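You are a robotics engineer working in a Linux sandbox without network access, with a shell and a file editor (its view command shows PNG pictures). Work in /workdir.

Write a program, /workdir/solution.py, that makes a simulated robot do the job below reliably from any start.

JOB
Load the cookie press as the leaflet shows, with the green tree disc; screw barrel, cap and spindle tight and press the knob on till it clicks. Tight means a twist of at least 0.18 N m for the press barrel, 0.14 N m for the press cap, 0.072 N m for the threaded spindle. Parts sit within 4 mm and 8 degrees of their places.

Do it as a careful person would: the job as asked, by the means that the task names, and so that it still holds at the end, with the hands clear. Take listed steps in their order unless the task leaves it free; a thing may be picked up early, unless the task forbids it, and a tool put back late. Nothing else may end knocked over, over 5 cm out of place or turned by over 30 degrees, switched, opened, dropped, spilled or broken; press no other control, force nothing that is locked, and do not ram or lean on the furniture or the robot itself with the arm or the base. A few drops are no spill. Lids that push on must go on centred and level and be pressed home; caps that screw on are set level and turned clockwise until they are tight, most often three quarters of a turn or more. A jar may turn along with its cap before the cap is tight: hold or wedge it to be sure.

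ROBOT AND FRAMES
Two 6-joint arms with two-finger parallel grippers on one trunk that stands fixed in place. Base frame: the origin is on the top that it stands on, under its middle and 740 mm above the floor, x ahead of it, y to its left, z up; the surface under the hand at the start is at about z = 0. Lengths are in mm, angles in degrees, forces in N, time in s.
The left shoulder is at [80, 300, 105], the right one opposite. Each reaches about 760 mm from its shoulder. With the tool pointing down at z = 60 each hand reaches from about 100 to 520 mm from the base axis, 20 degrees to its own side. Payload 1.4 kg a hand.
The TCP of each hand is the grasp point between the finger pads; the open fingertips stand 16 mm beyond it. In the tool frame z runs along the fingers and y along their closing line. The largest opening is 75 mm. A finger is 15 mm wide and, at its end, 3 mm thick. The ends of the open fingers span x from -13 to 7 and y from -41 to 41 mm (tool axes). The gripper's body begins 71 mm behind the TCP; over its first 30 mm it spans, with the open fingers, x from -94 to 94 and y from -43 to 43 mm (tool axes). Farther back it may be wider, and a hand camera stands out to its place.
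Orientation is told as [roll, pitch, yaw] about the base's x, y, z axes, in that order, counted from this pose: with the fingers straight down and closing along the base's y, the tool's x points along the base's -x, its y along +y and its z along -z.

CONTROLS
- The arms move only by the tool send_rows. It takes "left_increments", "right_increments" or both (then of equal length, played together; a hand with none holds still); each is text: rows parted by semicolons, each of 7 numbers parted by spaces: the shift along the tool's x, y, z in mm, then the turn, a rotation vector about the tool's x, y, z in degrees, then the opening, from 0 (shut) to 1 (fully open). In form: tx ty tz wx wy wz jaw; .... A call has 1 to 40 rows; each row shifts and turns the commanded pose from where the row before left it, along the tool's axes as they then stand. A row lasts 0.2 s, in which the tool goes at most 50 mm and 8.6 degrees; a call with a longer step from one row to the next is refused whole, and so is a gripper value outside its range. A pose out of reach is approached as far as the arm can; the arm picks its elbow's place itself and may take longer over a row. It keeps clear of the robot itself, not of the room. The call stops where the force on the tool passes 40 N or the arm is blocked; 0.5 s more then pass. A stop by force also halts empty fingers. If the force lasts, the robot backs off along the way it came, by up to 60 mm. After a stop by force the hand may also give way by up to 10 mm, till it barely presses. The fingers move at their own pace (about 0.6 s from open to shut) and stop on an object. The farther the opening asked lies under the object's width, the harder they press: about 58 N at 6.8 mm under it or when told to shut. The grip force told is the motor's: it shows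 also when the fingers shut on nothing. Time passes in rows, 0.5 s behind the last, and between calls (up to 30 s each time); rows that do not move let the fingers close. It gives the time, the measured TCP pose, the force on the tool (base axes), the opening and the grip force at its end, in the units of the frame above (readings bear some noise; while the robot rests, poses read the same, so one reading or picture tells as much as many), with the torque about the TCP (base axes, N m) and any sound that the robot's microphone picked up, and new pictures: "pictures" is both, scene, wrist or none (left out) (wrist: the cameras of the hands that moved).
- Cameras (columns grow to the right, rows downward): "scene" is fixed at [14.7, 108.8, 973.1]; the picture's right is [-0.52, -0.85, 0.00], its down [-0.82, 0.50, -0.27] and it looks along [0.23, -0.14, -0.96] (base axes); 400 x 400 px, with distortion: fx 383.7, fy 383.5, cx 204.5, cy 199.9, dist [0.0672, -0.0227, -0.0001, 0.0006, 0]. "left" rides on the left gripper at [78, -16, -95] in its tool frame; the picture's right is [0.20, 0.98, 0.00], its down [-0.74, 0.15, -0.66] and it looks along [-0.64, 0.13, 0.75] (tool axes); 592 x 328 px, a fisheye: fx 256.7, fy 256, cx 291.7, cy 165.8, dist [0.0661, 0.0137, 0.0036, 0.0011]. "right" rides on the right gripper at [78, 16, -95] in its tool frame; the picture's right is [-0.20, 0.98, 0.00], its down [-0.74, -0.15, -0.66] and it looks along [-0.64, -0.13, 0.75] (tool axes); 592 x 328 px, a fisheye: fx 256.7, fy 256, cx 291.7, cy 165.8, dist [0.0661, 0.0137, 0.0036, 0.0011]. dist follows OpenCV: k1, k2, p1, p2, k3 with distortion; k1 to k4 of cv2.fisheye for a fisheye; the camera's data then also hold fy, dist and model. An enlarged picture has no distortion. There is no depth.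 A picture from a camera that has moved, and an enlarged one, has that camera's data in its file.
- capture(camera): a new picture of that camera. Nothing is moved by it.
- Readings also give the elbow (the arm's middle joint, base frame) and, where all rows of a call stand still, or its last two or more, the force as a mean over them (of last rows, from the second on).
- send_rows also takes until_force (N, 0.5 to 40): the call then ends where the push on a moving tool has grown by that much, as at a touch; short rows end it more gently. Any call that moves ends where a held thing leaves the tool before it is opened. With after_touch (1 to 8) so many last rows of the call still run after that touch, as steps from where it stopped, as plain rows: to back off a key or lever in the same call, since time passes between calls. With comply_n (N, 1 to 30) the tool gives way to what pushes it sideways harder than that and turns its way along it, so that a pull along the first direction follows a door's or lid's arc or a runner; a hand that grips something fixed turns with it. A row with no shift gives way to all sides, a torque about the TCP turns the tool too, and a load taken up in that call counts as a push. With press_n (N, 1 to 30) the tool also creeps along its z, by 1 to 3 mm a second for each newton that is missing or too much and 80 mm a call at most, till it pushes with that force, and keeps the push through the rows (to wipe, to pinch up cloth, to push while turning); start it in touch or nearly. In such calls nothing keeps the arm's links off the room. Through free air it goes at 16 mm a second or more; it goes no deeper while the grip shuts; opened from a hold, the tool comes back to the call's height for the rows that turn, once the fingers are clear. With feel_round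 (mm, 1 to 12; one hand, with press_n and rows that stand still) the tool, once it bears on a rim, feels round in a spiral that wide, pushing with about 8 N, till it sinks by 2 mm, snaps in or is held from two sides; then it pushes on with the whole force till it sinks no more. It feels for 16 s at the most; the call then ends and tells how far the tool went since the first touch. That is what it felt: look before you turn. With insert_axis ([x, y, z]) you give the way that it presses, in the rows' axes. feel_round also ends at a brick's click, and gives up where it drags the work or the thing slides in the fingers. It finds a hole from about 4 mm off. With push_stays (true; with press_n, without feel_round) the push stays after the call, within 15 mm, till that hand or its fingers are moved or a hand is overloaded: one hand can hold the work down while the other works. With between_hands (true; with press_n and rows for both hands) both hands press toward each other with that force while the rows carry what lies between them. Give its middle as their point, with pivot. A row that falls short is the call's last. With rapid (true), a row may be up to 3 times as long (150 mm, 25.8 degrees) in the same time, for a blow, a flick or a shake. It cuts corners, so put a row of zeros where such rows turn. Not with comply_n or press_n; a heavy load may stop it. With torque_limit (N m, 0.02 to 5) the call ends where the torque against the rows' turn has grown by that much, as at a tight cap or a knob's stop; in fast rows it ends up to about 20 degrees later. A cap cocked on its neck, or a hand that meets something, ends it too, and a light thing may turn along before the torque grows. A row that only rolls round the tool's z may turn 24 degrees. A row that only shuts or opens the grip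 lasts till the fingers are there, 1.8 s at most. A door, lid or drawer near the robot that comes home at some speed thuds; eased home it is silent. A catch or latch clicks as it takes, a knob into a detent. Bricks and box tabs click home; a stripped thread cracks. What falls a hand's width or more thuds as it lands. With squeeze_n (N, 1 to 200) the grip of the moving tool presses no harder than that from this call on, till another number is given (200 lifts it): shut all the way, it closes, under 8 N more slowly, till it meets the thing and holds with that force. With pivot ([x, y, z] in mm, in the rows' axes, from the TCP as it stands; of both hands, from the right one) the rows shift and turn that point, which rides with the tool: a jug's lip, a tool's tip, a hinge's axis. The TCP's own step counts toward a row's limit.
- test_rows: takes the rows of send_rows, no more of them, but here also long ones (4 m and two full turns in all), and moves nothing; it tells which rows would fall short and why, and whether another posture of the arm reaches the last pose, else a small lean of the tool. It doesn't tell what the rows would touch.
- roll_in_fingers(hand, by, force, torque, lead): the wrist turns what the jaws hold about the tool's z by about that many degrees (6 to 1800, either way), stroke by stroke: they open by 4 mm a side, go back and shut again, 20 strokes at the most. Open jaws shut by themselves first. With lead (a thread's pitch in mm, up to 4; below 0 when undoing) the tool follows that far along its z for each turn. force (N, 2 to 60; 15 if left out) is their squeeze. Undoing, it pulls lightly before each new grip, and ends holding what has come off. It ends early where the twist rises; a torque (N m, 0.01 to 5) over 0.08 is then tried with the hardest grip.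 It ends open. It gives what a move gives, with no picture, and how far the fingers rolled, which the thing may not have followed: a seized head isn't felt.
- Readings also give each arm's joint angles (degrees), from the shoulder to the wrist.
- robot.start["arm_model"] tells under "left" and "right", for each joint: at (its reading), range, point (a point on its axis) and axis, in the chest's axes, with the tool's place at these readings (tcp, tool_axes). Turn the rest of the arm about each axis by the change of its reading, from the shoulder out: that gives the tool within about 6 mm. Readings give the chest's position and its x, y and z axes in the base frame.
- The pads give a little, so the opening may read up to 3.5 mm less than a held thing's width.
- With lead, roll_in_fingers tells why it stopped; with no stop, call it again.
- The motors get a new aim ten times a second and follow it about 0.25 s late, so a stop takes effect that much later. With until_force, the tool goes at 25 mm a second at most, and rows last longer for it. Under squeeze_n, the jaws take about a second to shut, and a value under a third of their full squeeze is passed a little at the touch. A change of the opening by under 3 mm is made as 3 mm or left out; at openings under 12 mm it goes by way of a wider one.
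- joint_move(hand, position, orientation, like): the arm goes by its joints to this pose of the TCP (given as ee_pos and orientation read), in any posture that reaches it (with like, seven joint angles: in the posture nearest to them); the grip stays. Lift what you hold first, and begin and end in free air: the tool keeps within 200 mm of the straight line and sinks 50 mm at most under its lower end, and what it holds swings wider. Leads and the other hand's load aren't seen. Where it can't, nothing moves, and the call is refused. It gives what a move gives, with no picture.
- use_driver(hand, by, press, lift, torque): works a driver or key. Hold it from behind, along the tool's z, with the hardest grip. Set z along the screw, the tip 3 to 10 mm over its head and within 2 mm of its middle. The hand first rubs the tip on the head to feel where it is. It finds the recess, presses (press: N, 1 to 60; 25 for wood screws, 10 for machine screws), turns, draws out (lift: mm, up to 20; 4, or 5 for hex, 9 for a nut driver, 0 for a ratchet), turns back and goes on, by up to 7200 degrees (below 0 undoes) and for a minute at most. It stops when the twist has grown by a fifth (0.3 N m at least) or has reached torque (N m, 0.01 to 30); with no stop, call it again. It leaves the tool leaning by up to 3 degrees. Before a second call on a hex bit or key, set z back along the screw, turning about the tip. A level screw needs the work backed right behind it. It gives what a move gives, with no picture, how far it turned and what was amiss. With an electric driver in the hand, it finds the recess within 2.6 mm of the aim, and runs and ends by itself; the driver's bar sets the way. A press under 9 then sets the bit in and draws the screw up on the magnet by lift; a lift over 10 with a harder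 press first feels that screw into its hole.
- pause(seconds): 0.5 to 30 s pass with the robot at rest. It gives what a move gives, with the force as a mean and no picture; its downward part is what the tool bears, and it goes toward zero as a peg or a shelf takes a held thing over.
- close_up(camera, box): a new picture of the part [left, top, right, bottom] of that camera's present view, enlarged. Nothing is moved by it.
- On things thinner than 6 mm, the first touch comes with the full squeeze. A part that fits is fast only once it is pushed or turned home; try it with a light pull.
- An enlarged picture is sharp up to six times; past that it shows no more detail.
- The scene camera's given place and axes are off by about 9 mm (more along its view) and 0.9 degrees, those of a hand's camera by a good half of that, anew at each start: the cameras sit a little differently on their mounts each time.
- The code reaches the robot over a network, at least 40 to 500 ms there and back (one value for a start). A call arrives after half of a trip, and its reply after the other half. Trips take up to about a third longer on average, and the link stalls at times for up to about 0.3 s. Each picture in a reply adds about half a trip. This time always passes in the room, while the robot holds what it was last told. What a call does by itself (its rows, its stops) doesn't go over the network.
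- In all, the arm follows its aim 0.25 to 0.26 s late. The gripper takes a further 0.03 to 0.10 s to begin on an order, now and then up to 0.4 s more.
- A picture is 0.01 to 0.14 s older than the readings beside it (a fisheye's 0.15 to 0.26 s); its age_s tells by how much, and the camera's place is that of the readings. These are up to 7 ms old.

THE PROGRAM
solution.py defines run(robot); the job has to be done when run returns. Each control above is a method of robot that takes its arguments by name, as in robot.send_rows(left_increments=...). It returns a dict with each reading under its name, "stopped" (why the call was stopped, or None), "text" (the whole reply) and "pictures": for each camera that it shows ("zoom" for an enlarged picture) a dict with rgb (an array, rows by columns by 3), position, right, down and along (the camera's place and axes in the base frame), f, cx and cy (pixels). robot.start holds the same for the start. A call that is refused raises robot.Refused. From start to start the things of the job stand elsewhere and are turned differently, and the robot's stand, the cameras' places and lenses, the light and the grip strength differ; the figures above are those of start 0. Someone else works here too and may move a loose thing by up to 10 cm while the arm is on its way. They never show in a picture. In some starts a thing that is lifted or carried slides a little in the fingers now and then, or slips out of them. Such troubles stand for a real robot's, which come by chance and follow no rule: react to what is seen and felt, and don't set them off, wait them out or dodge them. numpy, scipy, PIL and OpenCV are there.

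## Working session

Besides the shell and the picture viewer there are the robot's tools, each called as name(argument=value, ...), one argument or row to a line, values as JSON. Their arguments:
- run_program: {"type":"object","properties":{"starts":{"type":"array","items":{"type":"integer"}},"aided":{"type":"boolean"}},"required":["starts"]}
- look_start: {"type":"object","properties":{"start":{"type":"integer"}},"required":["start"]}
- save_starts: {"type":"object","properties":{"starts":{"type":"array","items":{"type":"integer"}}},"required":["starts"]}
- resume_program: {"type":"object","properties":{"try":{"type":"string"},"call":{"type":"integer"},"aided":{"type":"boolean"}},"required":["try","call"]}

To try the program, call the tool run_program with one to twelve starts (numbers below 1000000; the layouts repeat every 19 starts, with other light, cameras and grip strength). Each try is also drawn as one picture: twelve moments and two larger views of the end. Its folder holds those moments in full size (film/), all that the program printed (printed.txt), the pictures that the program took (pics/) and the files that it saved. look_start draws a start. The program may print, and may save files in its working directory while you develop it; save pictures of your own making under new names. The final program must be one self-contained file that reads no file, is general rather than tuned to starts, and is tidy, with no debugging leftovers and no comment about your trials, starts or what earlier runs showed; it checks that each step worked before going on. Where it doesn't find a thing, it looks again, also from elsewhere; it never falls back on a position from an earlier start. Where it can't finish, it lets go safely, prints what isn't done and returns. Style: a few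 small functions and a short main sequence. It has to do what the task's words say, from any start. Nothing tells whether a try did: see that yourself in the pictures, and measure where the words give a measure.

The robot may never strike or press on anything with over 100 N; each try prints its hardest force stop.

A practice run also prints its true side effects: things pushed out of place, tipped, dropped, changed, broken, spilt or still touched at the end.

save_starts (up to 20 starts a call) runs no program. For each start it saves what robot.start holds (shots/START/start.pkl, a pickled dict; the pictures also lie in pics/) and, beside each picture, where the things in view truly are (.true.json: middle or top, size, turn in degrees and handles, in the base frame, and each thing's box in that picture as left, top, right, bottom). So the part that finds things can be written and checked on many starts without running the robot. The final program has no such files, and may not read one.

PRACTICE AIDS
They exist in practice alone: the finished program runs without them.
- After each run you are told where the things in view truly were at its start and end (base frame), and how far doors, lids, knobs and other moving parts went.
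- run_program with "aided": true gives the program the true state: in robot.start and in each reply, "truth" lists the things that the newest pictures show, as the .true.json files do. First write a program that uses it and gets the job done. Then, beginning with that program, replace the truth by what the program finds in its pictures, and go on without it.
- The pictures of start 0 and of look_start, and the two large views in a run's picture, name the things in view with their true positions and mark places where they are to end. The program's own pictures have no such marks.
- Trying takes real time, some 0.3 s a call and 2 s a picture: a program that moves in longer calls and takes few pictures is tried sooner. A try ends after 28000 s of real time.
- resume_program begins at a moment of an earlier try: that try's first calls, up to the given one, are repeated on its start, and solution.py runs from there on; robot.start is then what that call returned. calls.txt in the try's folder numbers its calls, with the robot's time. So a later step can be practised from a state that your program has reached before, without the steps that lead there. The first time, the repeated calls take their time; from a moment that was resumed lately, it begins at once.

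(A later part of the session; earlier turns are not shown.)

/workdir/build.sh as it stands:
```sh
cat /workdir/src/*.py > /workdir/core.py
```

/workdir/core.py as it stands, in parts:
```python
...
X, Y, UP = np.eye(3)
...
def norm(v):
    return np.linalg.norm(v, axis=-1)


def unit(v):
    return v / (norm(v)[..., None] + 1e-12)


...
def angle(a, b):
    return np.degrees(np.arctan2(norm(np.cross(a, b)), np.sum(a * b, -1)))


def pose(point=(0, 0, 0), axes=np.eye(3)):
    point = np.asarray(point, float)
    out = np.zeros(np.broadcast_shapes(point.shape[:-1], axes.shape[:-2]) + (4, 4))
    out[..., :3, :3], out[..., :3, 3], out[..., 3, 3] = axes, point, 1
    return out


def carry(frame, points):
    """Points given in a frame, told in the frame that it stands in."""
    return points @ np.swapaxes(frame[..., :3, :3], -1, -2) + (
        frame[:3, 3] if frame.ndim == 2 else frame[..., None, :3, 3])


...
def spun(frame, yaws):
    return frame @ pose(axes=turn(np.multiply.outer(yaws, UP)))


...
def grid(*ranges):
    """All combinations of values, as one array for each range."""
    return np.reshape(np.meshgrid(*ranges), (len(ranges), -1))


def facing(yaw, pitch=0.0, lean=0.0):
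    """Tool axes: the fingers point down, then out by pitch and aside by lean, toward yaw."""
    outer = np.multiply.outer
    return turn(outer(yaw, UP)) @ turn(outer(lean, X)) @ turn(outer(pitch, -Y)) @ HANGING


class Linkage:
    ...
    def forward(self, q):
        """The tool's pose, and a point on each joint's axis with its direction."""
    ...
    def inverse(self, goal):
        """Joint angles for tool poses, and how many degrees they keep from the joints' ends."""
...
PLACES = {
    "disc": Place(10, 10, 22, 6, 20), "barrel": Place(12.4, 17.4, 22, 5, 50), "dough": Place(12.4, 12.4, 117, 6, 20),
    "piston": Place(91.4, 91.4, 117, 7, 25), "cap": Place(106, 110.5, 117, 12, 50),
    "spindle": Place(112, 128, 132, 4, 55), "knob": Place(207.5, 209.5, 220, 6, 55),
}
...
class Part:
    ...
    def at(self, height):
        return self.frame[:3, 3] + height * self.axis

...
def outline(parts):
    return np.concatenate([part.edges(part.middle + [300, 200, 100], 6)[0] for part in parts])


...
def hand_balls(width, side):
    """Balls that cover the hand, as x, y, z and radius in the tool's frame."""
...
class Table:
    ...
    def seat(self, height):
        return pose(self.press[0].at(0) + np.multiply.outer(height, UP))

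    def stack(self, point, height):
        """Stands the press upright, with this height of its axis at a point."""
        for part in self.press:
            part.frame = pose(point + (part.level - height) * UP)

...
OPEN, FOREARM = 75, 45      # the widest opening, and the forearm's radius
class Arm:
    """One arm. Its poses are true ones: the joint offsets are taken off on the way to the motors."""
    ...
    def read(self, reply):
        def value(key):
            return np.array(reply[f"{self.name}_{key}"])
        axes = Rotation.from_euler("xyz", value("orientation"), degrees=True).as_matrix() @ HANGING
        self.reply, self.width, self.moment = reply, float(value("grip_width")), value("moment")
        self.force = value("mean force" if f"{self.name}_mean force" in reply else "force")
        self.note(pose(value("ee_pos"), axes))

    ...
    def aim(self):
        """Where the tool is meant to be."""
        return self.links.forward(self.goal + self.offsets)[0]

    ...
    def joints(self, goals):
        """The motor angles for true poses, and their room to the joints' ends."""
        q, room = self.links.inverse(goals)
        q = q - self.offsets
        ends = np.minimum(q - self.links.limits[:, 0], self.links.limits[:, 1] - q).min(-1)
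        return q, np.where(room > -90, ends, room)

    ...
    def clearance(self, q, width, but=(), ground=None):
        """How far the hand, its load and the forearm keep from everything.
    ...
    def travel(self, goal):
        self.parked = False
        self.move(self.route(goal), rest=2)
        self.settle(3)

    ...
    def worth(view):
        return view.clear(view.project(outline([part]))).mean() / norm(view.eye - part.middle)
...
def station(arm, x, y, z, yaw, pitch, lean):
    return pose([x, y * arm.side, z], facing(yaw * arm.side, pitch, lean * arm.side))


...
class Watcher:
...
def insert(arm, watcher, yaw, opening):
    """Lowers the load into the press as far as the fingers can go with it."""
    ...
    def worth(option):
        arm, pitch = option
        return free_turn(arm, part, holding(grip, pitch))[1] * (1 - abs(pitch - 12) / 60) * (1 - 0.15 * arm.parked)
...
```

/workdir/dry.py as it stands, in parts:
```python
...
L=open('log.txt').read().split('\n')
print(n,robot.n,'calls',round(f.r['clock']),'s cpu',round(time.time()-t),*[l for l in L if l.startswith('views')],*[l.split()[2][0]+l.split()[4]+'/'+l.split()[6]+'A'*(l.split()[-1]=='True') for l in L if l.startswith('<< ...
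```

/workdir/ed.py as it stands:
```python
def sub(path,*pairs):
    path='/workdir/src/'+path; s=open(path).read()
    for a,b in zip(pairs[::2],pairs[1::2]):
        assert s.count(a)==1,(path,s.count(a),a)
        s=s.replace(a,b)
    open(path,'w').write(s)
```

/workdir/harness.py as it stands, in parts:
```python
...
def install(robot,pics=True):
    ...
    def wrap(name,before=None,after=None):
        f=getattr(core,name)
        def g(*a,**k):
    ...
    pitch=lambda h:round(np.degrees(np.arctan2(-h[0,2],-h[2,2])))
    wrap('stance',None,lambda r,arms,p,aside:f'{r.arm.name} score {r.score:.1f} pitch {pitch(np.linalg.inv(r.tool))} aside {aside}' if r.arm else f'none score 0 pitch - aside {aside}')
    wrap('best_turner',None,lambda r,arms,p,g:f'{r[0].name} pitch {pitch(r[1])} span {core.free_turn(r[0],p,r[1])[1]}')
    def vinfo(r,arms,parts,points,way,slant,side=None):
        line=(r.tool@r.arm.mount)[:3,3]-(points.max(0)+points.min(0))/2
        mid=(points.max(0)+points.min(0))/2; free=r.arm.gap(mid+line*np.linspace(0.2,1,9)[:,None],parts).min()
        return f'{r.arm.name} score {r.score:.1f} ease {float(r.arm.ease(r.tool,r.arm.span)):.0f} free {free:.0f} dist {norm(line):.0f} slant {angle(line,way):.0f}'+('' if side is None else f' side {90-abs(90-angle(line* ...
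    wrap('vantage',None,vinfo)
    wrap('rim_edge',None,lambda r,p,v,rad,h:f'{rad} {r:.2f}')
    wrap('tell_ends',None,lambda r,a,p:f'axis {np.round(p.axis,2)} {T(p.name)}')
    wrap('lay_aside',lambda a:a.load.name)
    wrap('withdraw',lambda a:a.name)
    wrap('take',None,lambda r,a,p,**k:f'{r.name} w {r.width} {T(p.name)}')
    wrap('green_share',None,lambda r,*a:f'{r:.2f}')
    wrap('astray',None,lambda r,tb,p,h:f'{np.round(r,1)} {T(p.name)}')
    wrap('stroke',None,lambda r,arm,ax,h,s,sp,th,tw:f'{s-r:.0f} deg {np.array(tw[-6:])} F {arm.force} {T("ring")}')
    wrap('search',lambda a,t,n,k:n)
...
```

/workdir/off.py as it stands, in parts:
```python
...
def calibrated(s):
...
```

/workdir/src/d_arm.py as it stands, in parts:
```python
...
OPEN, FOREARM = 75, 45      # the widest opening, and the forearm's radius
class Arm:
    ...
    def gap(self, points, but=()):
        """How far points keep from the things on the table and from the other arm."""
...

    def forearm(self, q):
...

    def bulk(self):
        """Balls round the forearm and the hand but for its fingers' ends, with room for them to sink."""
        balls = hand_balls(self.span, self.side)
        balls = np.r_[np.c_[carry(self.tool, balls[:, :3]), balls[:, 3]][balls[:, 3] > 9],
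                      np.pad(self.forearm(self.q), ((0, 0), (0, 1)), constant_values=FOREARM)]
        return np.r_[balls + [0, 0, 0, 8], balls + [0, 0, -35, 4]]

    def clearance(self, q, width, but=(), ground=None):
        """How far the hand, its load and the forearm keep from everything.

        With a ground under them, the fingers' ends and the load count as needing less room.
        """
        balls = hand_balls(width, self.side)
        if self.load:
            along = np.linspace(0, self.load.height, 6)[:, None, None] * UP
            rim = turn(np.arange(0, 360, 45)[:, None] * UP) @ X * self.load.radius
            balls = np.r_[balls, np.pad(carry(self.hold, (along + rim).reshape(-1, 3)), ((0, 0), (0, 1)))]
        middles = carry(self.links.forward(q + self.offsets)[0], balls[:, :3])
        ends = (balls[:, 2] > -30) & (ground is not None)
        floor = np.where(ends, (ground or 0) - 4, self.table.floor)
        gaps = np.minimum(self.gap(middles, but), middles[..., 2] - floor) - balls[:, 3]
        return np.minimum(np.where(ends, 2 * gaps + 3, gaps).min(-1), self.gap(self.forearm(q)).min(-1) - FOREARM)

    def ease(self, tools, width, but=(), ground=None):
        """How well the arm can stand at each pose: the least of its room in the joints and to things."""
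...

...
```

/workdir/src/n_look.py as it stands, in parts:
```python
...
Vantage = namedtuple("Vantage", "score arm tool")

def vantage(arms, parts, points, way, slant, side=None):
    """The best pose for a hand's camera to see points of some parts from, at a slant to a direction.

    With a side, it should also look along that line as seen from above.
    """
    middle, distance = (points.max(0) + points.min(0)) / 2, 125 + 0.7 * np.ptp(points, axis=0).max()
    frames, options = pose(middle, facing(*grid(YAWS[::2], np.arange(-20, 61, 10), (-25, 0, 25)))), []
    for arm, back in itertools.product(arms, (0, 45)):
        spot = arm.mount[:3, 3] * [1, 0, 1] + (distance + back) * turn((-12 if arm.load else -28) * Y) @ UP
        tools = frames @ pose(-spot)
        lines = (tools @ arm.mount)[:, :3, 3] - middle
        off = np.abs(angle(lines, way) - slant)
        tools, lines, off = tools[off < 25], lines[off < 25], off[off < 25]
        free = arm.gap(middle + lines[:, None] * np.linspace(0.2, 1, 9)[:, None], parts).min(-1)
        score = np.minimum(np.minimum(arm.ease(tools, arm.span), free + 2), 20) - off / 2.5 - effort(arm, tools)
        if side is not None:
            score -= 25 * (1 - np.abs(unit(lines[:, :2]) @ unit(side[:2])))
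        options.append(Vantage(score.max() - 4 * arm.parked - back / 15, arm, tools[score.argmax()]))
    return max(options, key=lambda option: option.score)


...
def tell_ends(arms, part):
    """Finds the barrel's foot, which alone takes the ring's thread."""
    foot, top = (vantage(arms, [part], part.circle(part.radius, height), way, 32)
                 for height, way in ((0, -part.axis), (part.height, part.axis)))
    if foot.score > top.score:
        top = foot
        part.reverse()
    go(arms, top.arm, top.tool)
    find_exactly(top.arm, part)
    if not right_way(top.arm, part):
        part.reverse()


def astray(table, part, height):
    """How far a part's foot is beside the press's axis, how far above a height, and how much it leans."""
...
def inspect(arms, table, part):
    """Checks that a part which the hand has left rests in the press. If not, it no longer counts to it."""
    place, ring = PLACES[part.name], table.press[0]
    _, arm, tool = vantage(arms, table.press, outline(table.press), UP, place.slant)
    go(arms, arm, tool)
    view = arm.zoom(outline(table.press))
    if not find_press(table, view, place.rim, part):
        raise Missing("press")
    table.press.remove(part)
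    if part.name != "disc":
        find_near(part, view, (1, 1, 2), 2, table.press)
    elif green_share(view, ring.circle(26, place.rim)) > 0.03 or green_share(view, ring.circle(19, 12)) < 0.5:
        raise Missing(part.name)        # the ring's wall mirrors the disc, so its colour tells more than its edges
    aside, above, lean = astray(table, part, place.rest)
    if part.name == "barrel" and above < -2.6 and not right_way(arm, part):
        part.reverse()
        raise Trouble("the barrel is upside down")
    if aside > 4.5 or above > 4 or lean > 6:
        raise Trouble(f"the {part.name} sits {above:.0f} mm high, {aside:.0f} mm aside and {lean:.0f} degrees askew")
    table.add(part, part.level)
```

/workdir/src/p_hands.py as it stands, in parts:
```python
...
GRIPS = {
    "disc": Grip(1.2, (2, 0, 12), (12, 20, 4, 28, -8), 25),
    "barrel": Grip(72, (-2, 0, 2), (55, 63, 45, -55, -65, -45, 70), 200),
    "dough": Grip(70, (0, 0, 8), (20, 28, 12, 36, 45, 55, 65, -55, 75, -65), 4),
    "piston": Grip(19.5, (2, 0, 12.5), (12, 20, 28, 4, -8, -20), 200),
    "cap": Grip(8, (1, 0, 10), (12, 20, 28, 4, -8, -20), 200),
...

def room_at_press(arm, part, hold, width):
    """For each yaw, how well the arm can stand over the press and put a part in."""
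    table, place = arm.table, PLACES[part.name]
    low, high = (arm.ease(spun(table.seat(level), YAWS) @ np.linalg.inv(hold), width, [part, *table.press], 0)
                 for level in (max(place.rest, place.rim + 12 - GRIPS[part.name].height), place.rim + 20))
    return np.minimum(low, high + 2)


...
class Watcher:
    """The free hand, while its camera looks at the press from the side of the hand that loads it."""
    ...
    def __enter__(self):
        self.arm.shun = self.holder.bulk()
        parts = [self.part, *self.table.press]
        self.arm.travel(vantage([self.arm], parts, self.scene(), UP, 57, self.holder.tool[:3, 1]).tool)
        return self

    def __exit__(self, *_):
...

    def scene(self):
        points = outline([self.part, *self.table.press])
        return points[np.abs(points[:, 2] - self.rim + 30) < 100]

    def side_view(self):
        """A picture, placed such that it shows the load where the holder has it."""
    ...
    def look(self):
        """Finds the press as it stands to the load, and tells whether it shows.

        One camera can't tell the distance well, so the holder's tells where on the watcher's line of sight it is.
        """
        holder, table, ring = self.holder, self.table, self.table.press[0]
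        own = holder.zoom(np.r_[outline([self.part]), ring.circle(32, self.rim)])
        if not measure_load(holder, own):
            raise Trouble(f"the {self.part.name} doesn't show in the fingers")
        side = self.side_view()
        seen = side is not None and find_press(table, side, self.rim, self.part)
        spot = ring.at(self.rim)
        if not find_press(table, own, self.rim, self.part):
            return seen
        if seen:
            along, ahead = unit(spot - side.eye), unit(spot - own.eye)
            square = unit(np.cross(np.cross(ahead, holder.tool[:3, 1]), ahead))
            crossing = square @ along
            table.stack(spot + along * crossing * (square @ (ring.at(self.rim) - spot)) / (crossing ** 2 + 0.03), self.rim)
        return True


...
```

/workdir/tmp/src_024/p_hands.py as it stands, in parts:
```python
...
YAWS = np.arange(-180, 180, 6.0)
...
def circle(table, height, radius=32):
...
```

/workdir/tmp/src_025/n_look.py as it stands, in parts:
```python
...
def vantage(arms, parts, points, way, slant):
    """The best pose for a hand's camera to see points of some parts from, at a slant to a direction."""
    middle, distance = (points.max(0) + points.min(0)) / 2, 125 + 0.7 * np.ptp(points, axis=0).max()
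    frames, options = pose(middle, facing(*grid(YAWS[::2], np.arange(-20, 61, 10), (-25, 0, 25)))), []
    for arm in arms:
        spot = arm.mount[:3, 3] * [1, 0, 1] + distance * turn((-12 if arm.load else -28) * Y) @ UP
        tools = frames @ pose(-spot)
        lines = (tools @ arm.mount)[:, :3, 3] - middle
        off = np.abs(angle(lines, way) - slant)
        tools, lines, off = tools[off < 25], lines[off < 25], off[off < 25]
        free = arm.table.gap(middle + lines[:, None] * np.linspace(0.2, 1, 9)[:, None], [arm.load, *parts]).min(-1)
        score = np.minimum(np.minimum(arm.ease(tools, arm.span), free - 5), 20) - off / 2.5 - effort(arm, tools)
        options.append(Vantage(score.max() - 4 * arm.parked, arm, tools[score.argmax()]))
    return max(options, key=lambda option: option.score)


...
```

```bash
cd /workdir; cat > tmp/dbg_route.py <<'E'
import sys; sys.path.insert(0,'/workdir')
import core, numpy as np
r0=core.Arm.route
def route(a,g):
    p=r0(a,g); q,room=a.links.inverse(a.links.forward(p)[0]); bad=np.abs(q-p).max(1)>1
    if bad.any():
        print(a.name,'limits',a.links.limits.tolist()); print(np.c_[p,q,room][::2].round(0)); sys.exit()
    return p
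core.Arm.route=route
sys.argv=['dry.py',sys.argv[1],'1']; exec(open('/workdir/dry.py').read())
E
export OMP_NUM_THREADS=1; python tmp/dbg_route.py 1 & python tmp/dbg_route.py 17 > tmp/o17.txt; wait; cat tmp/o17.txt
```

```text
right limits [[-148.0, 173.0], [-88.0, 118.0], [2.0, 175.0], [-88.0, 88.0], [2.0, 178.0], [-118.0, 118.0]]
[[ -9. -30. 104.  82.  90.  -1.  -9. -30. 104.  82.  90.  -1.   6.]
 [  6. -40. 109.  81.  95.  10.   6. -40. 109.  81.  95.  10.   7.]
 [ 22. -49. 113.  80. 100.  21.  22. -49. 113.  80. 100.  21.   8.]
 [ 38. -58. 118.  80. 105.  32.  38. -58. 118.  80. 105.  32.   8.]
 [ 53. -67. 122.  79. 110.  43.  41. -68. 123.  77. 101.  35. -90.]
 [ 65. -68. 128.  75. 116.  52.  65. -68. 128.  75. 116.  52.  13.]
 [ 74. -60. 136.  69. 124.  59.  74. -60. 136.  69. 124.  59.  19.]
 [ 83. -51. 144.  62. 132.  66.  83. -51. 144.  62. 132.  66.  26.]
 [ 92. -43. 152.  55. 139.  73.  92. -43. 152.  55. 139.  73.  23.]]
left limits [[-148.0, 173.0], [-88.0, 118.0], [2.0, 175.0], [-88.0, 88.0], [2.0, 178.0], [-118.0, 118.0]]
[[ -13.  -28.  103.   85.   89.   -9.  -13.  -28.  103.   85.   89.   -9.    3.]
 [  -4.  -33.  103.   83.   90.   -4.   -4.  -33.  103.   83.   90.   -4.    5.]
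 [   5.  -38.  103.   80.   91.    0.    5.  -38.  103.   80.   91.    0.    8.]
 [  14.  -43.  103.   78.   91.    5.   14.  -43.  103.   78.   91.    5.   10.]
 [  23.  -47.  103.   76.   92.   10.   23.  -47.  103.   76.   92.   10.   12.]
 [  32.  -52.  103.   74.   93.   15.   32.  -52.  103.   74.   93.   15.   14.]
 [  41.  -57.  103.   72.   94.   20.   37.  -57.  103.   72.   90.   18.   16.]
 [  50.  -61.  103.   70.   95.   24.   50.  -61.  103.   70.   95.   24.   18.]
 [  59.  -66.  103.   68.   96.   29. -121.  -29.  108.  176.   85. -151.  -88.]
 [  68.  -71.  103.   66.   96.   34. -112.  -25.  109.  178.   84. -146.  -90.]
 [  75.  -70.  106.   64.  100.   40. -105.  -27.  110.  177.   80. -140.  -89.]
 [  80.  -64.  110.   64.  105.   48.   80.  -64.  110.   64.  105.   48.   24.]
 [  85.  -57.  114.   64.  111.   57.   85.  -57.  114.   64.  111.   57.   24.]
 [  90.  -51.  118.   63.  116.   65.   90.  -51.  118.   63.  116.   65.   25.]
 [  95.  -44.  122.   63.  121.   73.   95.  -44.  122.   63.  121.   73.   25.]
 [ 100.  -38.  127.   63.  127.   81.  100.  -38.  127.   63.  127.   81.   25.]
 [ 105.  -32.  131.   63.  132.   89.  105.  -32.  131.   63.  132.   89.   25.]]
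```

```bash
cd /workdir; cat > tmp/dbg2.py <<'E'
import sys; sys.path.insert(0,'/workdir')
from off import *
arms,_=calibrated(1); a=arms[1]
print(a.links.points,a.links.axes,a.links.home)
for q in ([-9,-30,104,82,90,-1],[53,-67,122,79,110,43],[92,-43,152,55,139,73],[41,-57,103,72,94,20],[59,-66,103,68,96,29],[0,25,73,82,90,0]):
    T,P,A=a.links.forward(np.array(q,float)); ahead=np.cross(A[1],UP)
    print(q,(P-P[0])@ahead,P[:,2],T[:3,3])
for l in LOOKOUTS+[PARKING]:
    q=a.joints(station(a,*l))[0]; T,P,A=a.links.forward(q); print(l,q,(P-P[0])@np.cross(A[1],UP))
E
python tmp/dbg2.py; grep -h "would meet\|out of reach" runs/02[4-6]*/log.txt | cut -c1-250 | head
```

```text
[[  60.  -300.    64.1]
 [  80.  -299.9  105. ]
 [ 190.8 -299.4  344.7]
 [ 441.6 -298.3  371.3]
 [ 481.6 -298.2  297.6]
 [ 442.4 -298.1  262.1]] [[ 0.    0.    1.  ]
 [-0.    1.    0.  ]
 [-0.    1.    0.  ]
 [-0.    1.    0.  ]
 [-1.   -0.   -0.01]
 [ 0.01  0.01 -1.  ]] [ 0.25 24.81 72.88 81.89 89.59  0.77]
[-9, -30, 104, 82, 90, -1] [   0.     20.   -112.04  106.94  173.08  151.36] [ 64.1  105.   333.69 458.82 407.27 359.05] [ 222.38 -326.46  221.42]
[53, -67, 122, 79, 110, 43] [   0.     20.   -223.08  -56.77   23.87   20.27] [ 64.1  105.   208.17 397.78 374.76 323.39] [ 139.46 -242.24  207.58]
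[92, -43, 152, 55, 139, 73] [   0.     20.   -160.1    91.05  149.37  117.82] [ 64.1  105.   298.12 275.02 214.77 181.68] [ 153.07 -158.7    64.96]
[41, -57, 103, 72, 94, 20] [   0.     20.   -201.47  -66.87   16.99   29.48] [ 64.1  105.   248.82 462.1  462.21 410.88] [ 153.21 -214.43  312.53]
[59, -66, 103, 68, 96, 29] [   0.     20.   -221.24 -121.66  -39.98  -16.36] [ 64.1  105.   212.4  444.12 463.08 415.9 ] [ 109.13 -210.78  344.47]
[0, 25, 73, 82, 90, 0] [  0.    20.   131.6  382.54 422.   382.54] [ 64.1  105.   344.33 369.57 295.58 260.37] [ 398.58 -299.96  129.28]
(320, 300, 160, 0, 0, 0) [ 2.44  6.88 88.59 82.34 91.    1.44] [  0.    20.    51.65 301.23 343.48 305.39]
(210, 330, 165, -80, 5, 12) [  4.82 -36.15 119.93  81.25  88.67 -76.44] [   0.     20.   -135.77  101.3   158.52  129.48]
(215, 280, 160, -10, 3, 0) [ 10.28 -18.24 110.88  82.18  90.89  -0.71] [  0.    20.   -62.67 184.81 230.79 194.68]
(250, 130, 160, -20, 0, 0) [41.1   5.16 90.52 82.14 91.   20.1 ] [  0.    20.    43.76 293.48 335.73 297.64]
(220, 30, 170, -100, 5, 25) [ 76.03   0.98  96.27  64.19 110.78 -28.95] [  0.    20.    24.5  275.09 336.04 309.12]
(160, 80, 270, -45, 35, 0) [ 74.39 -18.78  88.57  76.05 106.07  24.06] [  0.    20.   -65.   144.21 218.4  204.75]
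(220, 160, 190, 0, 40, -30) [ 38.06 -50.09 130.37  49.19  94.62  46.59] [   0.     20.   -182.56   48.8   131.    133.01]
(260, 330, 270, -55, 35, 25) [-17.3  -33.69  99.64  78.72  63.48 -72.95] [   0.     20.   -126.5    72.8   147.78  133.81]
(230, 350, 220, 10, 22, 0) [-14.84 -26.39 101.9   80.47  88.28  -5.3 ] [  0.    20.   -97.36 124.84 191.   169.29]
 #152 272.3 l n3  [166.6, -7.8, 116.6] [2.5, -17.3, -143.0] F [0.47, -2.36, 0.9] [-0.04, -0.01, 0.03] w 63.4 0.1  ["left hand out of reach, approached as far as the arm can: row 1 (row 1: the arm can't take that pose from this posture; short by 0.0 m
!! barrel: the left arm was stopped (out of reach)
 #41 150.7 l n3  [305.9, 403.3, 229.7] [2.4, -32.5, -41.7] F [3.3, 4.0, 4.2] [0.08, -0.04, 0.01] w 75.0 0.0  ['left hand out of reach, approached as far as the arm can: row 1 (row 1: joint 4 at its end (1 is at the shoulder); short by 5.0 mm and 1.0 
 #42 151.6 l n3  [305.2, 402.4, 228.7] [1.9, -32.4, -41.2] F [2.5, 4.5, 3.2] [0.06, -0.06, 0.01] w 75.0 0.0  ['left hand out of reach, approached as far as the arm can: row 1 (row 1: joint 4 at its end (1 is at the shoulder); short by 4.0 mm and 2.0 
 #101 371.6 r n3  [305.7, -403.4, 230.8] [-2.4, -32.5, 41.4] F [2.4, -3.7, 3.0] [0.03, -0.12, 0.0] w 75.0 0.1  ['right hand out of reach, approached as far as the arm can: row 1 (row 1: joint 4 at its end (1 is at the shoulder); short by 6.0 mm and 1
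 #102 372.5 r n3  [304.8, -402.0, 229.1] [-1.9, -32.4, 41.3] F [2.5, -4.1, 3.7] [0.0, -0.03, -0.01] w 75.0 0.1  ['right hand out of reach, approached as far as the arm can: row 1 (row 1: joint 4 at its end (1 is at the shoulder); short by 3.0 mm and 
 #41 145.4 l n3  [306.2, 404.5, 230.2] [2.6, -32.6, -41.5] F [2.0, 3.0, 3.6] [-0.07, -0.05, 0.02] w 75.0 0.1  ['left hand out of reach, approached as far as the arm can: row 1 (row 1: joint 4 at its end (1 is at the shoulder); short by 6.0 mm and 1.0
 #42 146.2 l n3  [305.1, 402.8, 228.9] [2.0, -32.5, -41.4] F [0.6, 1.6, 0.6] [-0.01, -0.09, -0.06] w 75.0 0.1  ['left hand out of reach, approached as far as the arm can: row 1 (row 1: joint 4 at its end (1 is at the shoulder); short by 4.0 mm and 2.
 #101 357.5 r n3  [306.4, -403.9, 230.3] [-2.0, -32.4, 41.3] F [3.4, -3.6, 4.0] [0.03, -0.08, -0.02] w 75.0 0.0  ['right hand out of reach, approached as far as the arm can: row 1 (row 1: joint 4 at its end (1 is at the shoulder); short by 6.0 mm and
 #102 358.3 r n3  [302.8, -401.5, 228.2] [-1.5, -32.2, 41.1] F [0.7, -3.1, 2.6] [0.07, -0.02, 0.01] w 75.0 0.1  ['right hand out of reach, approached as far as the arm can: row 1 (row 1: joint 4 at its end (1 is at the shoulder); short by 5.0 mm and 
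```

```bash
cd /workdir; python - <<'E'
from ed import sub
sub('d_arm.py','''    def bulk(self):
        """Balls round the forearm and the hand but for its fingers' ends, with room for them to sink."""''','''    def outreach(self, q):
        """How far the wrist keeps ahead of the shoulder's upright axis, over which the arm would flip."""
        _, joints, axes = self.links.forward(q)
        return np.sum((joints[..., 5, :] - joints[..., 0, :]) * np.cross(axes[..., 1, :], UP), -1) - 55

    def bulk(self, sink):
        """Balls round the forearm and the hand but for its fingers' ends, with room for them to sink."""''',
'''np.r_[balls + [0, 0, 0, 8], balls + [0, 0, -35, 4]]''','''np.concatenate([balls + [0, 0, -down, 8] for down in np.linspace(0, sink, int(sink / 30) + 2)])''',
'''        return np.minimum(np.where(ends, 2 * gaps + 3, gaps).min(-1), self.gap(self.forearm(q)).min(-1) - FOREARM)''',
'''        return np.min([np.where(ends, 2 * gaps + 3, gaps).min(-1), self.gap(self.forearm(q)).min(-1) - FOREARM,
                       self.outreach(q)], 0)''')
sub('n_look.py','''        free = arm.gap(middle''','''        free = arm.table.gap(middle''',
'''parts).min(-1)
        score''','''[arm.load, *parts]).min(-1)
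        score''',
'''            score -= 25 * (1 - np.abs(unit(lines[:, :2]) @ unit(side[:2])))''','''            score -= (np.degrees(np.arccos(np.abs(unit(lines[:, :2]) @ unit(side[:2])))) / 15) ** 2''')
sub('p_hands.py','''        self.arm.shun = self.holder.bulk()
''','''        self.arm.shun = self.holder.bulk(astray(self.table, self.part, lowest(self.part))[1])
''',
'''def room_at_press(arm, part, hold, width):
    """For each yaw, how well the arm can stand over the press and put a part in."""
    table, place = arm.table, PLACES[part.name]
    low, high = (arm.ease(spun(table.seat(level), YAWS) @ np.linalg.inv(hold), width, [part, *table.press], 0)
                 for level in (max(place.rest, place.rim + 12 - GRIPS[part.name].height), place.rim + 20))
''','''def lowest(part):
    """How low in the press the hand takes a part's foot, roughly."""
    return max(PLACES[part.name].rest, PLACES[part.name].rim + 12 - GRIPS[part.name].height)


def room_at_press(arm, part, hold, width):
    """For each yaw, how well the arm can stand over the press and put a part in."""
    table = arm.table
    low, high = (arm.ease(spun(table.seat(level), YAWS) @ np.linalg.inv(hold), width, [part, *table.press], 0)
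                 for level in (lowest(part), PLACES[part.name].rim + 20))
''')
E
sed -i 's/free=r.arm.gap(/free=r.arm.table.gap(/' harness.py
sh build.sh; export OMP_NUM_THREADS=1; printf "%s\n" 0 9 10 17 | timeout 570 xargs -P2 -I{} sh -c 'python dry.py {} 1 > tmp/dry{}.txt 2>&1'; for i in 0 9 10 17; do tail -n 2 tmp/dry$i.txt | cut -c1-260; grep "vantage.*side" tmp/fake1_start$i/log.txt; done
```

```text
The press is loaded, tight and has its knob on.
0 548 calls 954 s cpu 96 views 16 l16.0/12 l2.7/70 l5.0/80A l14.0/-65 l15.5/28 r16.0/12 r16.0/12 r16.0/30 r9.6/-45 | l12:138 r12:150 l36:78 | r-12.5/6 r7.2/26 r10.7/1 l7.8/12 l10.5/12 l0.7/48 l0.2/42
<< vantage right score -12.5 ease 3 free 51 dist 210 slant 77 side 6
<< vantage right score 7.2 ease 25 free 70 dist 234 slant 55 side 26
<< vantage right score 10.7 ease 20 free 70 dist 253 slant 68 side 1
<< vantage left score 7.8 ease 17 free 42 dist 284 slant 60 side 12
<< vantage left score 10.5 ease 24 free 42 dist 286 slant 60 side 12
<< vantage left score 0.7 ease 23 free 39 dist 307 slant 60 side 48
<< vantage left score 0.2 ease 21 free 70 dist 247 slant 71 side 42
The press is loaded, tight and has its knob on.
9 536 calls 920 s cpu 93 views 16 l16.0/12 l3.1/-65 l16.0/-100A l3.2/-65 l16.0/20 r15.5/20 r16.0/12 r16.0/30 l14.5/28 | l12:150 r12:138 r30:78 | r-15.2/3 r8.1/17 r10.3/13 l11.2/6 l11.2/6 l4.9/30 r4.7/21
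<< vantage right score -15.2 ease 1 free 38 dist 209 slant 78 side 3
<< vantage right score 8.1 ease 22 free 70 dist 232 slant 54 side 17
<< vantage right score 10.3 ease 26 free 63 dist 297 slant 60 side 13
<< vantage left score 11.2 ease 21 free 68 dist 284 slant 60 side 6
<< vantage left score 11.2 ease 20 free 68 dist 286 slant 60 side 6
<< vantage left score 4.9 ease 14 free 25 dist 262 slant 60 side 30
<< vantage right score 4.7 ease 26 free 70 dist 248 slant 78 side 21
Stopped: gave up on the disc. Not done: disc, barrel, dough, piston, cap, spindle, knob.
10 96 calls 163 s cpu 105 views 16 l16.0/12 | | r-4.7/16 r-4.7/16 r-4.7/16 r-4.7/16 r-4.7/16 r-4.7/16 r-4.7/16 r-4.7/16
<< vantage right score -4.7 ease 12 free 70 dist 209 slant 78 side 16
<< vantage right score -4.7 ease 12 free 70 dist 209 slant 78 side 16
<< vantage right score -4.7 ease 12 free 70 dist 209 slant 78 side 16
<< vantage right score -4.7 ease 12 free 70 dist 209 slant 78 side 16
<< vantage right score -4.7 ease 12 free 70 dist 209 slant 78 side 16
<< vantage right score -4.7 ease 12 free 70 dist 209 slant 78 side 16
<< vantage right score -4.7 ease 12 free 70 dist 209 slant 78 side 16
<< vantage right score -4.7 ease 12 free 70 dist 209 slant 78 side 16
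The press is loaded, tight and has its knob on.
17 548 calls 933 s cpu 83 views 16 l16.0/12 n0/- l16.0/-100A l13.0/70 l15.5/28 r15.5/20 r16.0/12 r16.0/30 l15.0/35 | l12:150 r12:138 r30:78 | r-11.2/2 r10.3/11 r10.5/12 l10.8/0 l10.8/0 l6.6/42 r7.6/25
<< vantage right score -11.2 ease 5 free 40 dist 209 slant 78 side 2
<< vantage right score 10.3 ease 25 free 70 dist 232 slant 60 side 11
<< vantage right score 10.5 ease 25 free 66 dist 297 slant 60 side 12
<< vantage left score 10.8 ease 21 free 46 dist 239 slant 69 side 0
<< vantage left score 10.8 ease 23 free 46 dist 241 slant 69 side 0
<< vantage left score 6.6 ease 21 free 55 dist 262 slant 60 side 42
<< vantage right score 7.6 ease 20 free 70 dist 248 slant 69 side 25
```

```bash
cd /workdir; python - <<'E'
from ed import sub
sub('n_look.py','itertools.product(arms, (0, 45))','itertools.product(arms, (0, 50, 100))','back / 15','back / 20')
E
sh build.sh; export OMP_NUM_THREADS=1; printf "%s\n" 10 9 1 18 | timeout 570 xargs -P2 -I{} sh -c 'python dry.py {} 1 > tmp/dry{}.txt 2>&1'; for i in 10 9 1 18; do tail -n 2 tmp/dry$i.txt | cut -c1-260; grep "vantage.*side" tmp/fake1_start$i/log.txt; done
```

```text
The press is loaded, tight and has its knob on.
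10 543 calls 932 s cpu 80 views 16 l16.0/12 r15.5/63 r15.5/63 l15.4/28 r16.0/12 r15.5/12 r16.0/30 r4.4/22 | r12:150 r12:150 r30:78 | r6.0/13 l9.1/4 r10.7/6 l11.4/6 l12.2/2 l11.6/11 l10.1/12
<< vantage right score 6.0 ease 17 free 70 dist 264 slant 60 side 13
<< vantage left score 9.1 ease 22 free 70 dist 287 slant 58 side 4
<< vantage right score 10.7 ease 23 free 70 dist 252 slant 69 side 6
<< vantage left score 11.4 ease 26 free 70 dist 289 slant 60 side 6
<< vantage left score 12.2 ease 20 free 67 dist 291 slant 58 side 2
<< vantage left score 11.6 ease 18 free 50 dist 258 slant 60 side 11
<< vantage left score 10.1 ease 19 free 70 dist 297 slant 60 side 12
The press is loaded, tight and has its knob on.
9 536 calls 918 s cpu 101 views 16 l16.0/12 l3.1/-65 l16.0/-100A l3.2/-65 l16.0/20 r15.5/20 r16.0/12 r16.0/30 l14.5/28 | l12:150 r12:138 r30:78 | r5.2/8 r8.6/17 r10.7/13 l11.5/6 l10.5/6 l4.9/30 r4.7/21
<< vantage right score 5.2 ease 26 free 57 dist 264 slant 69 side 8
<< vantage right score 8.6 ease 26 free 70 dist 237 slant 54 side 17
<< vantage right score 10.7 ease 26 free 63 dist 302 slant 60 side 13
<< vantage left score 11.5 ease 20 free 68 dist 289 slant 60 side 6
<< vantage left score 10.5 ease 19 free 68 dist 291 slant 60 side 6
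<< vantage left score 4.9 ease 14 free 25 dist 262 slant 60 side 30
<< vantage right score 4.7 ease 26 free 70 dist 248 slant 78 side 21
Stopped: gave up on the disc. Not done: disc, barrel, dough, piston, cap, spindle, knob.
1 96 calls 164 s cpu 109 views 16 l15.7/12 | | r6.2/16 r6.3/16 r6.3/16 r6.3/16 r6.3/16 r6.3/16 r6.3/16 r6.3/16
<< vantage right score 6.2 ease 17 free 67 dist 264 slant 58 side 16
<< vantage right score 6.3 ease 17 free 67 dist 264 slant 58 side 16
<< vantage right score 6.3 ease 17 free 67 dist 264 slant 58 side 16
<< vantage right score 6.3 ease 17 free 67 dist 264 slant 58 side 16
<< vantage right score 6.3 ease 17 free 67 dist 264 slant 58 side 16
<< vantage right score 6.3 ease 17 free 67 dist 264 slant 58 side 16
<< vantage right score 6.3 ease 17 free 67 dist 264 slant 58 side 16
<< vantage right score 6.3 ease 17 free 67 dist 264 slant 58 side 16
Stopped: gave up on the disc. Not done: disc, barrel, dough, piston, cap, spindle, knob.
18 96 calls 164 s cpu 112 views 16 l16.0/12 | | r8.2/5 r8.1/5 r8.1/5 r8.1/5 r8.1/5 r8.1/5 r8.1/5 r8.1/5
<< vantage right score 8.2 ease 19 free 70 dist 264 slant 60 side 5
<< vantage right score 8.1 ease 19 free 70 dist 264 slant 60 side 5
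<< vantage right score 8.1 ease 19 free 70 dist 264 slant 60 side 5
<< vantage right score 8.1 ease 19 free 70 dist 264 slant 60 side 5
<< vantage right score 8.1 ease 19 free 70 dist 264 slant 60 side 5
<< vantage right score 8.1 ease 19 free 70 dist 264 slant 60 side 5
<< vantage right score 8.1 ease 19 free 70 dist 264 slant 60 side 5
<< vantage right score 8.1 ease 19 free 70 dist 264 slant 60 side 5
```

```bash
cd /workdir; cat > tmp/dbg_route.py <<'E'
import sys,pickle; sys.path.insert(0,'/workdir')
import core, numpy as np
r0=core.Arm.route
def route(a,g):
    try: return r0(a,g)
    except core.Trouble:
        e=a.joints(g)[0]; p=a.goal+np.linspace(0,1,14)[:,None]*(e-a.goal); print('press',a.table.press[0].at(0)); s=a.shun
        c=a.clearance(p,a.span); a.shun=None; c2=a.clearance(p,a.span); a.shun=s
        print(np.c_[p,a.links.forward(p)[0][:,:3,3],c,c2,a.outreach(p)].round(0)); print('shun',s[:,:3].min(0),s[:,:3].max(0)); sys.exit()
core.Arm.route=route
sys.argv=['dry.py',sys.argv[1],'1']; exec(open('/workdir/dry.py').read())
E
export OMP_NUM_THREADS=1; python tmp/dbg_route.py 1 & python tmp/dbg_route.py 18 > tmp/o17.txt; wait; cat tmp/o17.txt
```

```text
press [ 235.42 -152.27   -0.41]
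[[ -17.  -26.  102.   82.   87.   -7.  230. -350.  220.   25.   25.  114.]
 [ -10.  -27.  104.   81.   90.   -1.  231. -329.  212.   25.   25.  111.]
 [  -2.  -28.  107.   80.   92.    4.  229. -310.  205.   11.   25.  109.]
 [   5.  -29.  109.   80.   94.    9.  226. -291.  197.   -8.   25.  106.]
 [  13.  -30.  111.   79.   97.   15.  221. -273.  189.  -27.   25.  103.]
 [  20.  -31.  114.   78.   99.   20.  214. -256.  181.  -43.   25.  100.]
 [  28.  -32.  116.   77.  101.   26.  206. -240.  173.  -56.   25.   97.]
 [  35.  -33.  119.   76.  104.   31.  197. -226.  165.  -51.   25.   93.]
 [  43.  -34.  121.   75.  106.   37.  187. -212.  158.  -49.   25.   90.]
 [  50.  -35.  123.   75.  109.   42.  176. -200.  150.  -36.   25.   87.]
 [  57.  -36.  126.   74.  111.   47.  165. -190.  142.  -23.   25.   83.]
 [  65.  -38.  128.   73.  113.   53.  153. -180.  135.   -8.   25.   80.]
 [  72.  -39.  130.   72.  116.   58.  141. -172.  127.    6.   25.   76.]
 [  80.  -40.  133.   71.  118.   64.  128. -165.  120.   20.   25.   72.]]
shun [ 142.47 -220.47   90.69] [292.15  87.93 301.12]
press [195.68 -74.13   2.72]
[[ -17.  -26.  102.   82.   87.   -7.  230. -350.  220.   25.   25.  114.]
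 [ -10.  -28.  105.   80.   89.   -1.  230. -327.  213.   25.   25.  107.]
 [  -2.  -30.  108.   79.   91.    5.  228. -304.  205.   25.   25.  101.]
 [   6.  -33.  111.   77.   93.   12.  223. -283.  197.   25.   25.   95.]
 [  14.  -35.  114.   76.   95.   18.  217. -263.  189.   25.   25.   89.]
 [  21.  -37.  118.   74.   97.   24.  209. -244.  181.   10.   25.   83.]
 [  29.  -40.  121.   73.   99.   30.  199. -227.  173.   -5.   25.   77.]
 [  37.  -42.  124.   71.  100.   36.  189. -211.  164.  -18.   25.   72.]
 [  44.  -44.  127.   69.  102.   42.  176. -196.  156.  -28.   25.   67.]
 [  52.  -47.  130.   68.  104.   48.  163. -183.  147.  -31.   25.   61.]
 [  60.  -49.  133.   66.  106.   54.  149. -171.  139.  -23.   25.   57.]
 [  67.  -51.  136.   65.  108.   61.  135. -160.  131.  -10.   25.   52.]
 [  75.  -54.  139.   63.  110.   67.  119. -151.  123.    3.   24.   48.]
 [  83.  -56.  142.   62.  112.   73.  103. -144.  115.   18.   21.   44.]]
shun [ 107.9  -141.08   93.71] [248.29 167.68 339.85]
```

```bash
cd /workdir; python - <<'E'
from ed import sub
sub('n_look.py','''def vantage(arms, parts, points, way, slant, side=None):
    """The best pose for a hand's camera to see points of some parts from, at a slant to a direction.

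    With a side, it should also look along that line as seen from above.
    """
    middle, distance = (points.max(0) + points.min(0)) / 2, 125 + 0.7 * np.ptp(points, axis=0).max()
    frames, options = pose(middle, facing(*grid(YAWS[::2], np.arange(-20, 61, 10), (-25, 0, 25)))), []
''','''def vantages(arms, parts, points, way, slant):
    """Poses for a hand's camera to see points of some parts from, at a slant to a direction, the best first."""
    middle, distance = (points.max(0) + points.min(0)) / 2, 125 + 0.7 * np.ptp(points, axis=0).max()
    frames, options = pose(middle, facing(*grid(YAWS[::2], np.arange(-20, 61, 10), (-25, 0, 25)))), []
''','''        if side is not None:
            score -= (np.degrees(np.arccos(np.abs(unit(lines[:, :2]) @ unit(side[:2])))) / 15) ** 2
        options.append(Vantage(score.max() - 4 * arm.parked - back / 20, arm, tools[score.argmax()]))
    return max(options, key=lambda option: option.score)
''','''        options += map(Vantage, score - 4 * arm.parked - back / 20, itertools.repeat(arm), tools)
    return sorted(options, key=lambda option: -option.score)
''','''    foot, top = (vantage(arms, [part], part.circle(part.radius, height), way, 32)''','''    foot, top = (vantages(arms, [part], part.circle(part.radius, height), way, 32)[0]''',
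'''vantage(arms, table.press, outline(table.press), UP, place.slant)''','''vantages(arms, table.press, outline(table.press), UP, place.slant)[0]''')
sub('p_hands.py','''        parts = [self.part, *self.table.press]
        self.arm.travel(vantage([self.arm], parts, self.scene(), UP, 57, self.holder.tool[:3, 1]).tool)
        return self
''','''        options = vantages([self.arm], [self.part, *self.table.press], self.scene(), UP, 60)
        best = max(options[:150], key=self.worth)
        if self.worth(best) > -15:
            self.arm.travel(best.tool)
        return self
''','''    def scene(self):''','''    def worth(self, vantage):
        """A vantage should be free to get to, and look past the holder, best along its fingers' closing line."""
        arm, holder, share = self.arm, self.holder, np.linspace(0.1, 1, 10)[:, None]
        way = arm.clearance(arm.goal + share * (arm.joints(vantage.tool)[0] - arm.goal), arm.span).min()
        spot = self.table.press[0].at(self.rim)
        line = (vantage.tool @ arm.mount)[:3, 3] - spot
        balls = np.array([ball for ball in hand_balls(holder.width, holder.side) if ball[3] > 13])
        free = (cdist(spot + share * line, carry(holder.tool, balls[:, :3])) - balls[:, 3]).min()
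        sideways = abs(unit(line[:2]) @ unit(holder.tool[:2, 1]))
        return vantage.score + 3 * min(way - 10, 0) + min(free - 30, 0) / 2 + 12 * (sideways - 1)

    def scene(self):''',
'''        side = self.side_view()
''','''        side = None if self.arm.parked else self.side_view()
''',
'''            square = unit(np.cross(np.cross(ahead, holder.tool[:3, 1]), ahead))
            crossing = square @ along
            table.stack(spot + along * crossing * (square @ (ring.at(self.rim) - spot)) / (crossing ** 2 + 0.03), self.rim)
''','''            upright = unit(np.cross(ahead, holder.tool[:3, 1]))
            trust = np.array([np.cross(upright, ahead), 0.3 * upright])
            crossing, miss = trust @ along, trust @ (ring.at(self.rim) - spot)
            table.stack(spot + along * (crossing @ miss) / (crossing @ crossing + 0.03), self.rim)
''')
s=open('harness.py').read()
a=s.index("    def vinfo"); b=s.index("    wrap('rim_edge'")
s=s[:a]+"""    wrap('vantages',None,lambda r,*a:f'{r[0].arm.name} score {r[0].score:.1f}')
    enter=core.Watcher.__enter__
    def wenter(w):
        enter(w); line=(w.arm.aim@w.arm.mount)[:3,3]-w.table.press[0].at(w.rim)
        log('<< watcher',w.arm.name,'NONE' if w.arm.parked else f'dist {norm(line):.0f} slant {angle(line,UP):.0f} ease {float(w.arm.ease(w.arm.aim,OPEN)):.0f} side {90-abs(90-angle(line*[1,1,0],w.holder.tool[:3,1]*[1,1,0])):.0f}'); return w
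    core.Watcher.__enter__=wenter
"""+s[b:]
open('harness.py','w').write(s)
s=open('dry.py').read()
s=s.replace("*[l.split()[2][0]+l.split()[4]+'/'+l.split()[-1] for l in L if l.startswith('<< vantage') and 'side' in l])","*[l.split()[2][0]+'/'.join(l.split()[4::2]) for l in L if l.startswith('<< watcher')])")
open('dry.py','w').write(s)
E
sh build.sh; export OMP_NUM_THREADS=1; printf "%s\n" 0 7 1 18 | timeout 570 xargs -P2 -I{} sh -c 'python dry.py {} 1 > tmp/dry{}.txt 2>&1'; for i in 0 7 1 18; do tail -n 2 tmp/dry$i.txt | cut -c1-360;  done
```

```text
The press is loaded, tight and has its knob on.
0 548 calls 942 s cpu 54 views 16 l16.0/12 l2.7/70 l5.0/80A l14.0/-65 l15.5/28 r16.0/12 r16.0/12 r16.0/30 r9.6/-45 | l12:138 r12:150 l36:78 | r265/78/26/73 r252/54/22/30 r290/64/16/17 l322/66/19/13 l325/66/22/25 l299/65/22/48 l237/82/21/42
The press is loaded, tight and has its knob on.
7 557 calls 963 s cpu 42 views 16 l16.0/12 n0/- l15.5/100A l14.0/-65 l15.5/28 r15.0/28 r16.0/12 r16.0/30 r14.4/35 | r12:150 r12:150 r30:78 | r264/71/18/59 r199/62/26/41 r249/73/20/32 l273/66/26/5 l275/66/26/5 l249/65/26/41 l234/78/26/6
The press is loaded, tight and has its knob on.
1 625 calls 1053 s cpu 54 views 16 l15.7/12 l7.2/-65 l7.2/-65 r15.5/28 r16.0/12 r16.0/12 r15.4/30 r7.2/35 | r12:150 r12:150 r30:66 l45:72 | r264/69/8/43 r199/62/22/41 l296/63/26/5 l273/66/22/8 l275/65/21/7 l249/65/20/2 l234/78/23/5
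The press is loaded, tight and has its knob on.
18 501 calls 890 s cpu 45 views 16 l16.0/12 r14.5/-55 r14.5/-55 l15.5/28 r14.9/12 r15.5/12 r15.7/30 r11.0/28 | r12:150 r12:150 l36:90 | r265/68/11/60 l248/59/23/25 r244/74/18/24 l273/66/26/1 l275/66/26/1 l246/66/22/47 l236/79/24/12
```

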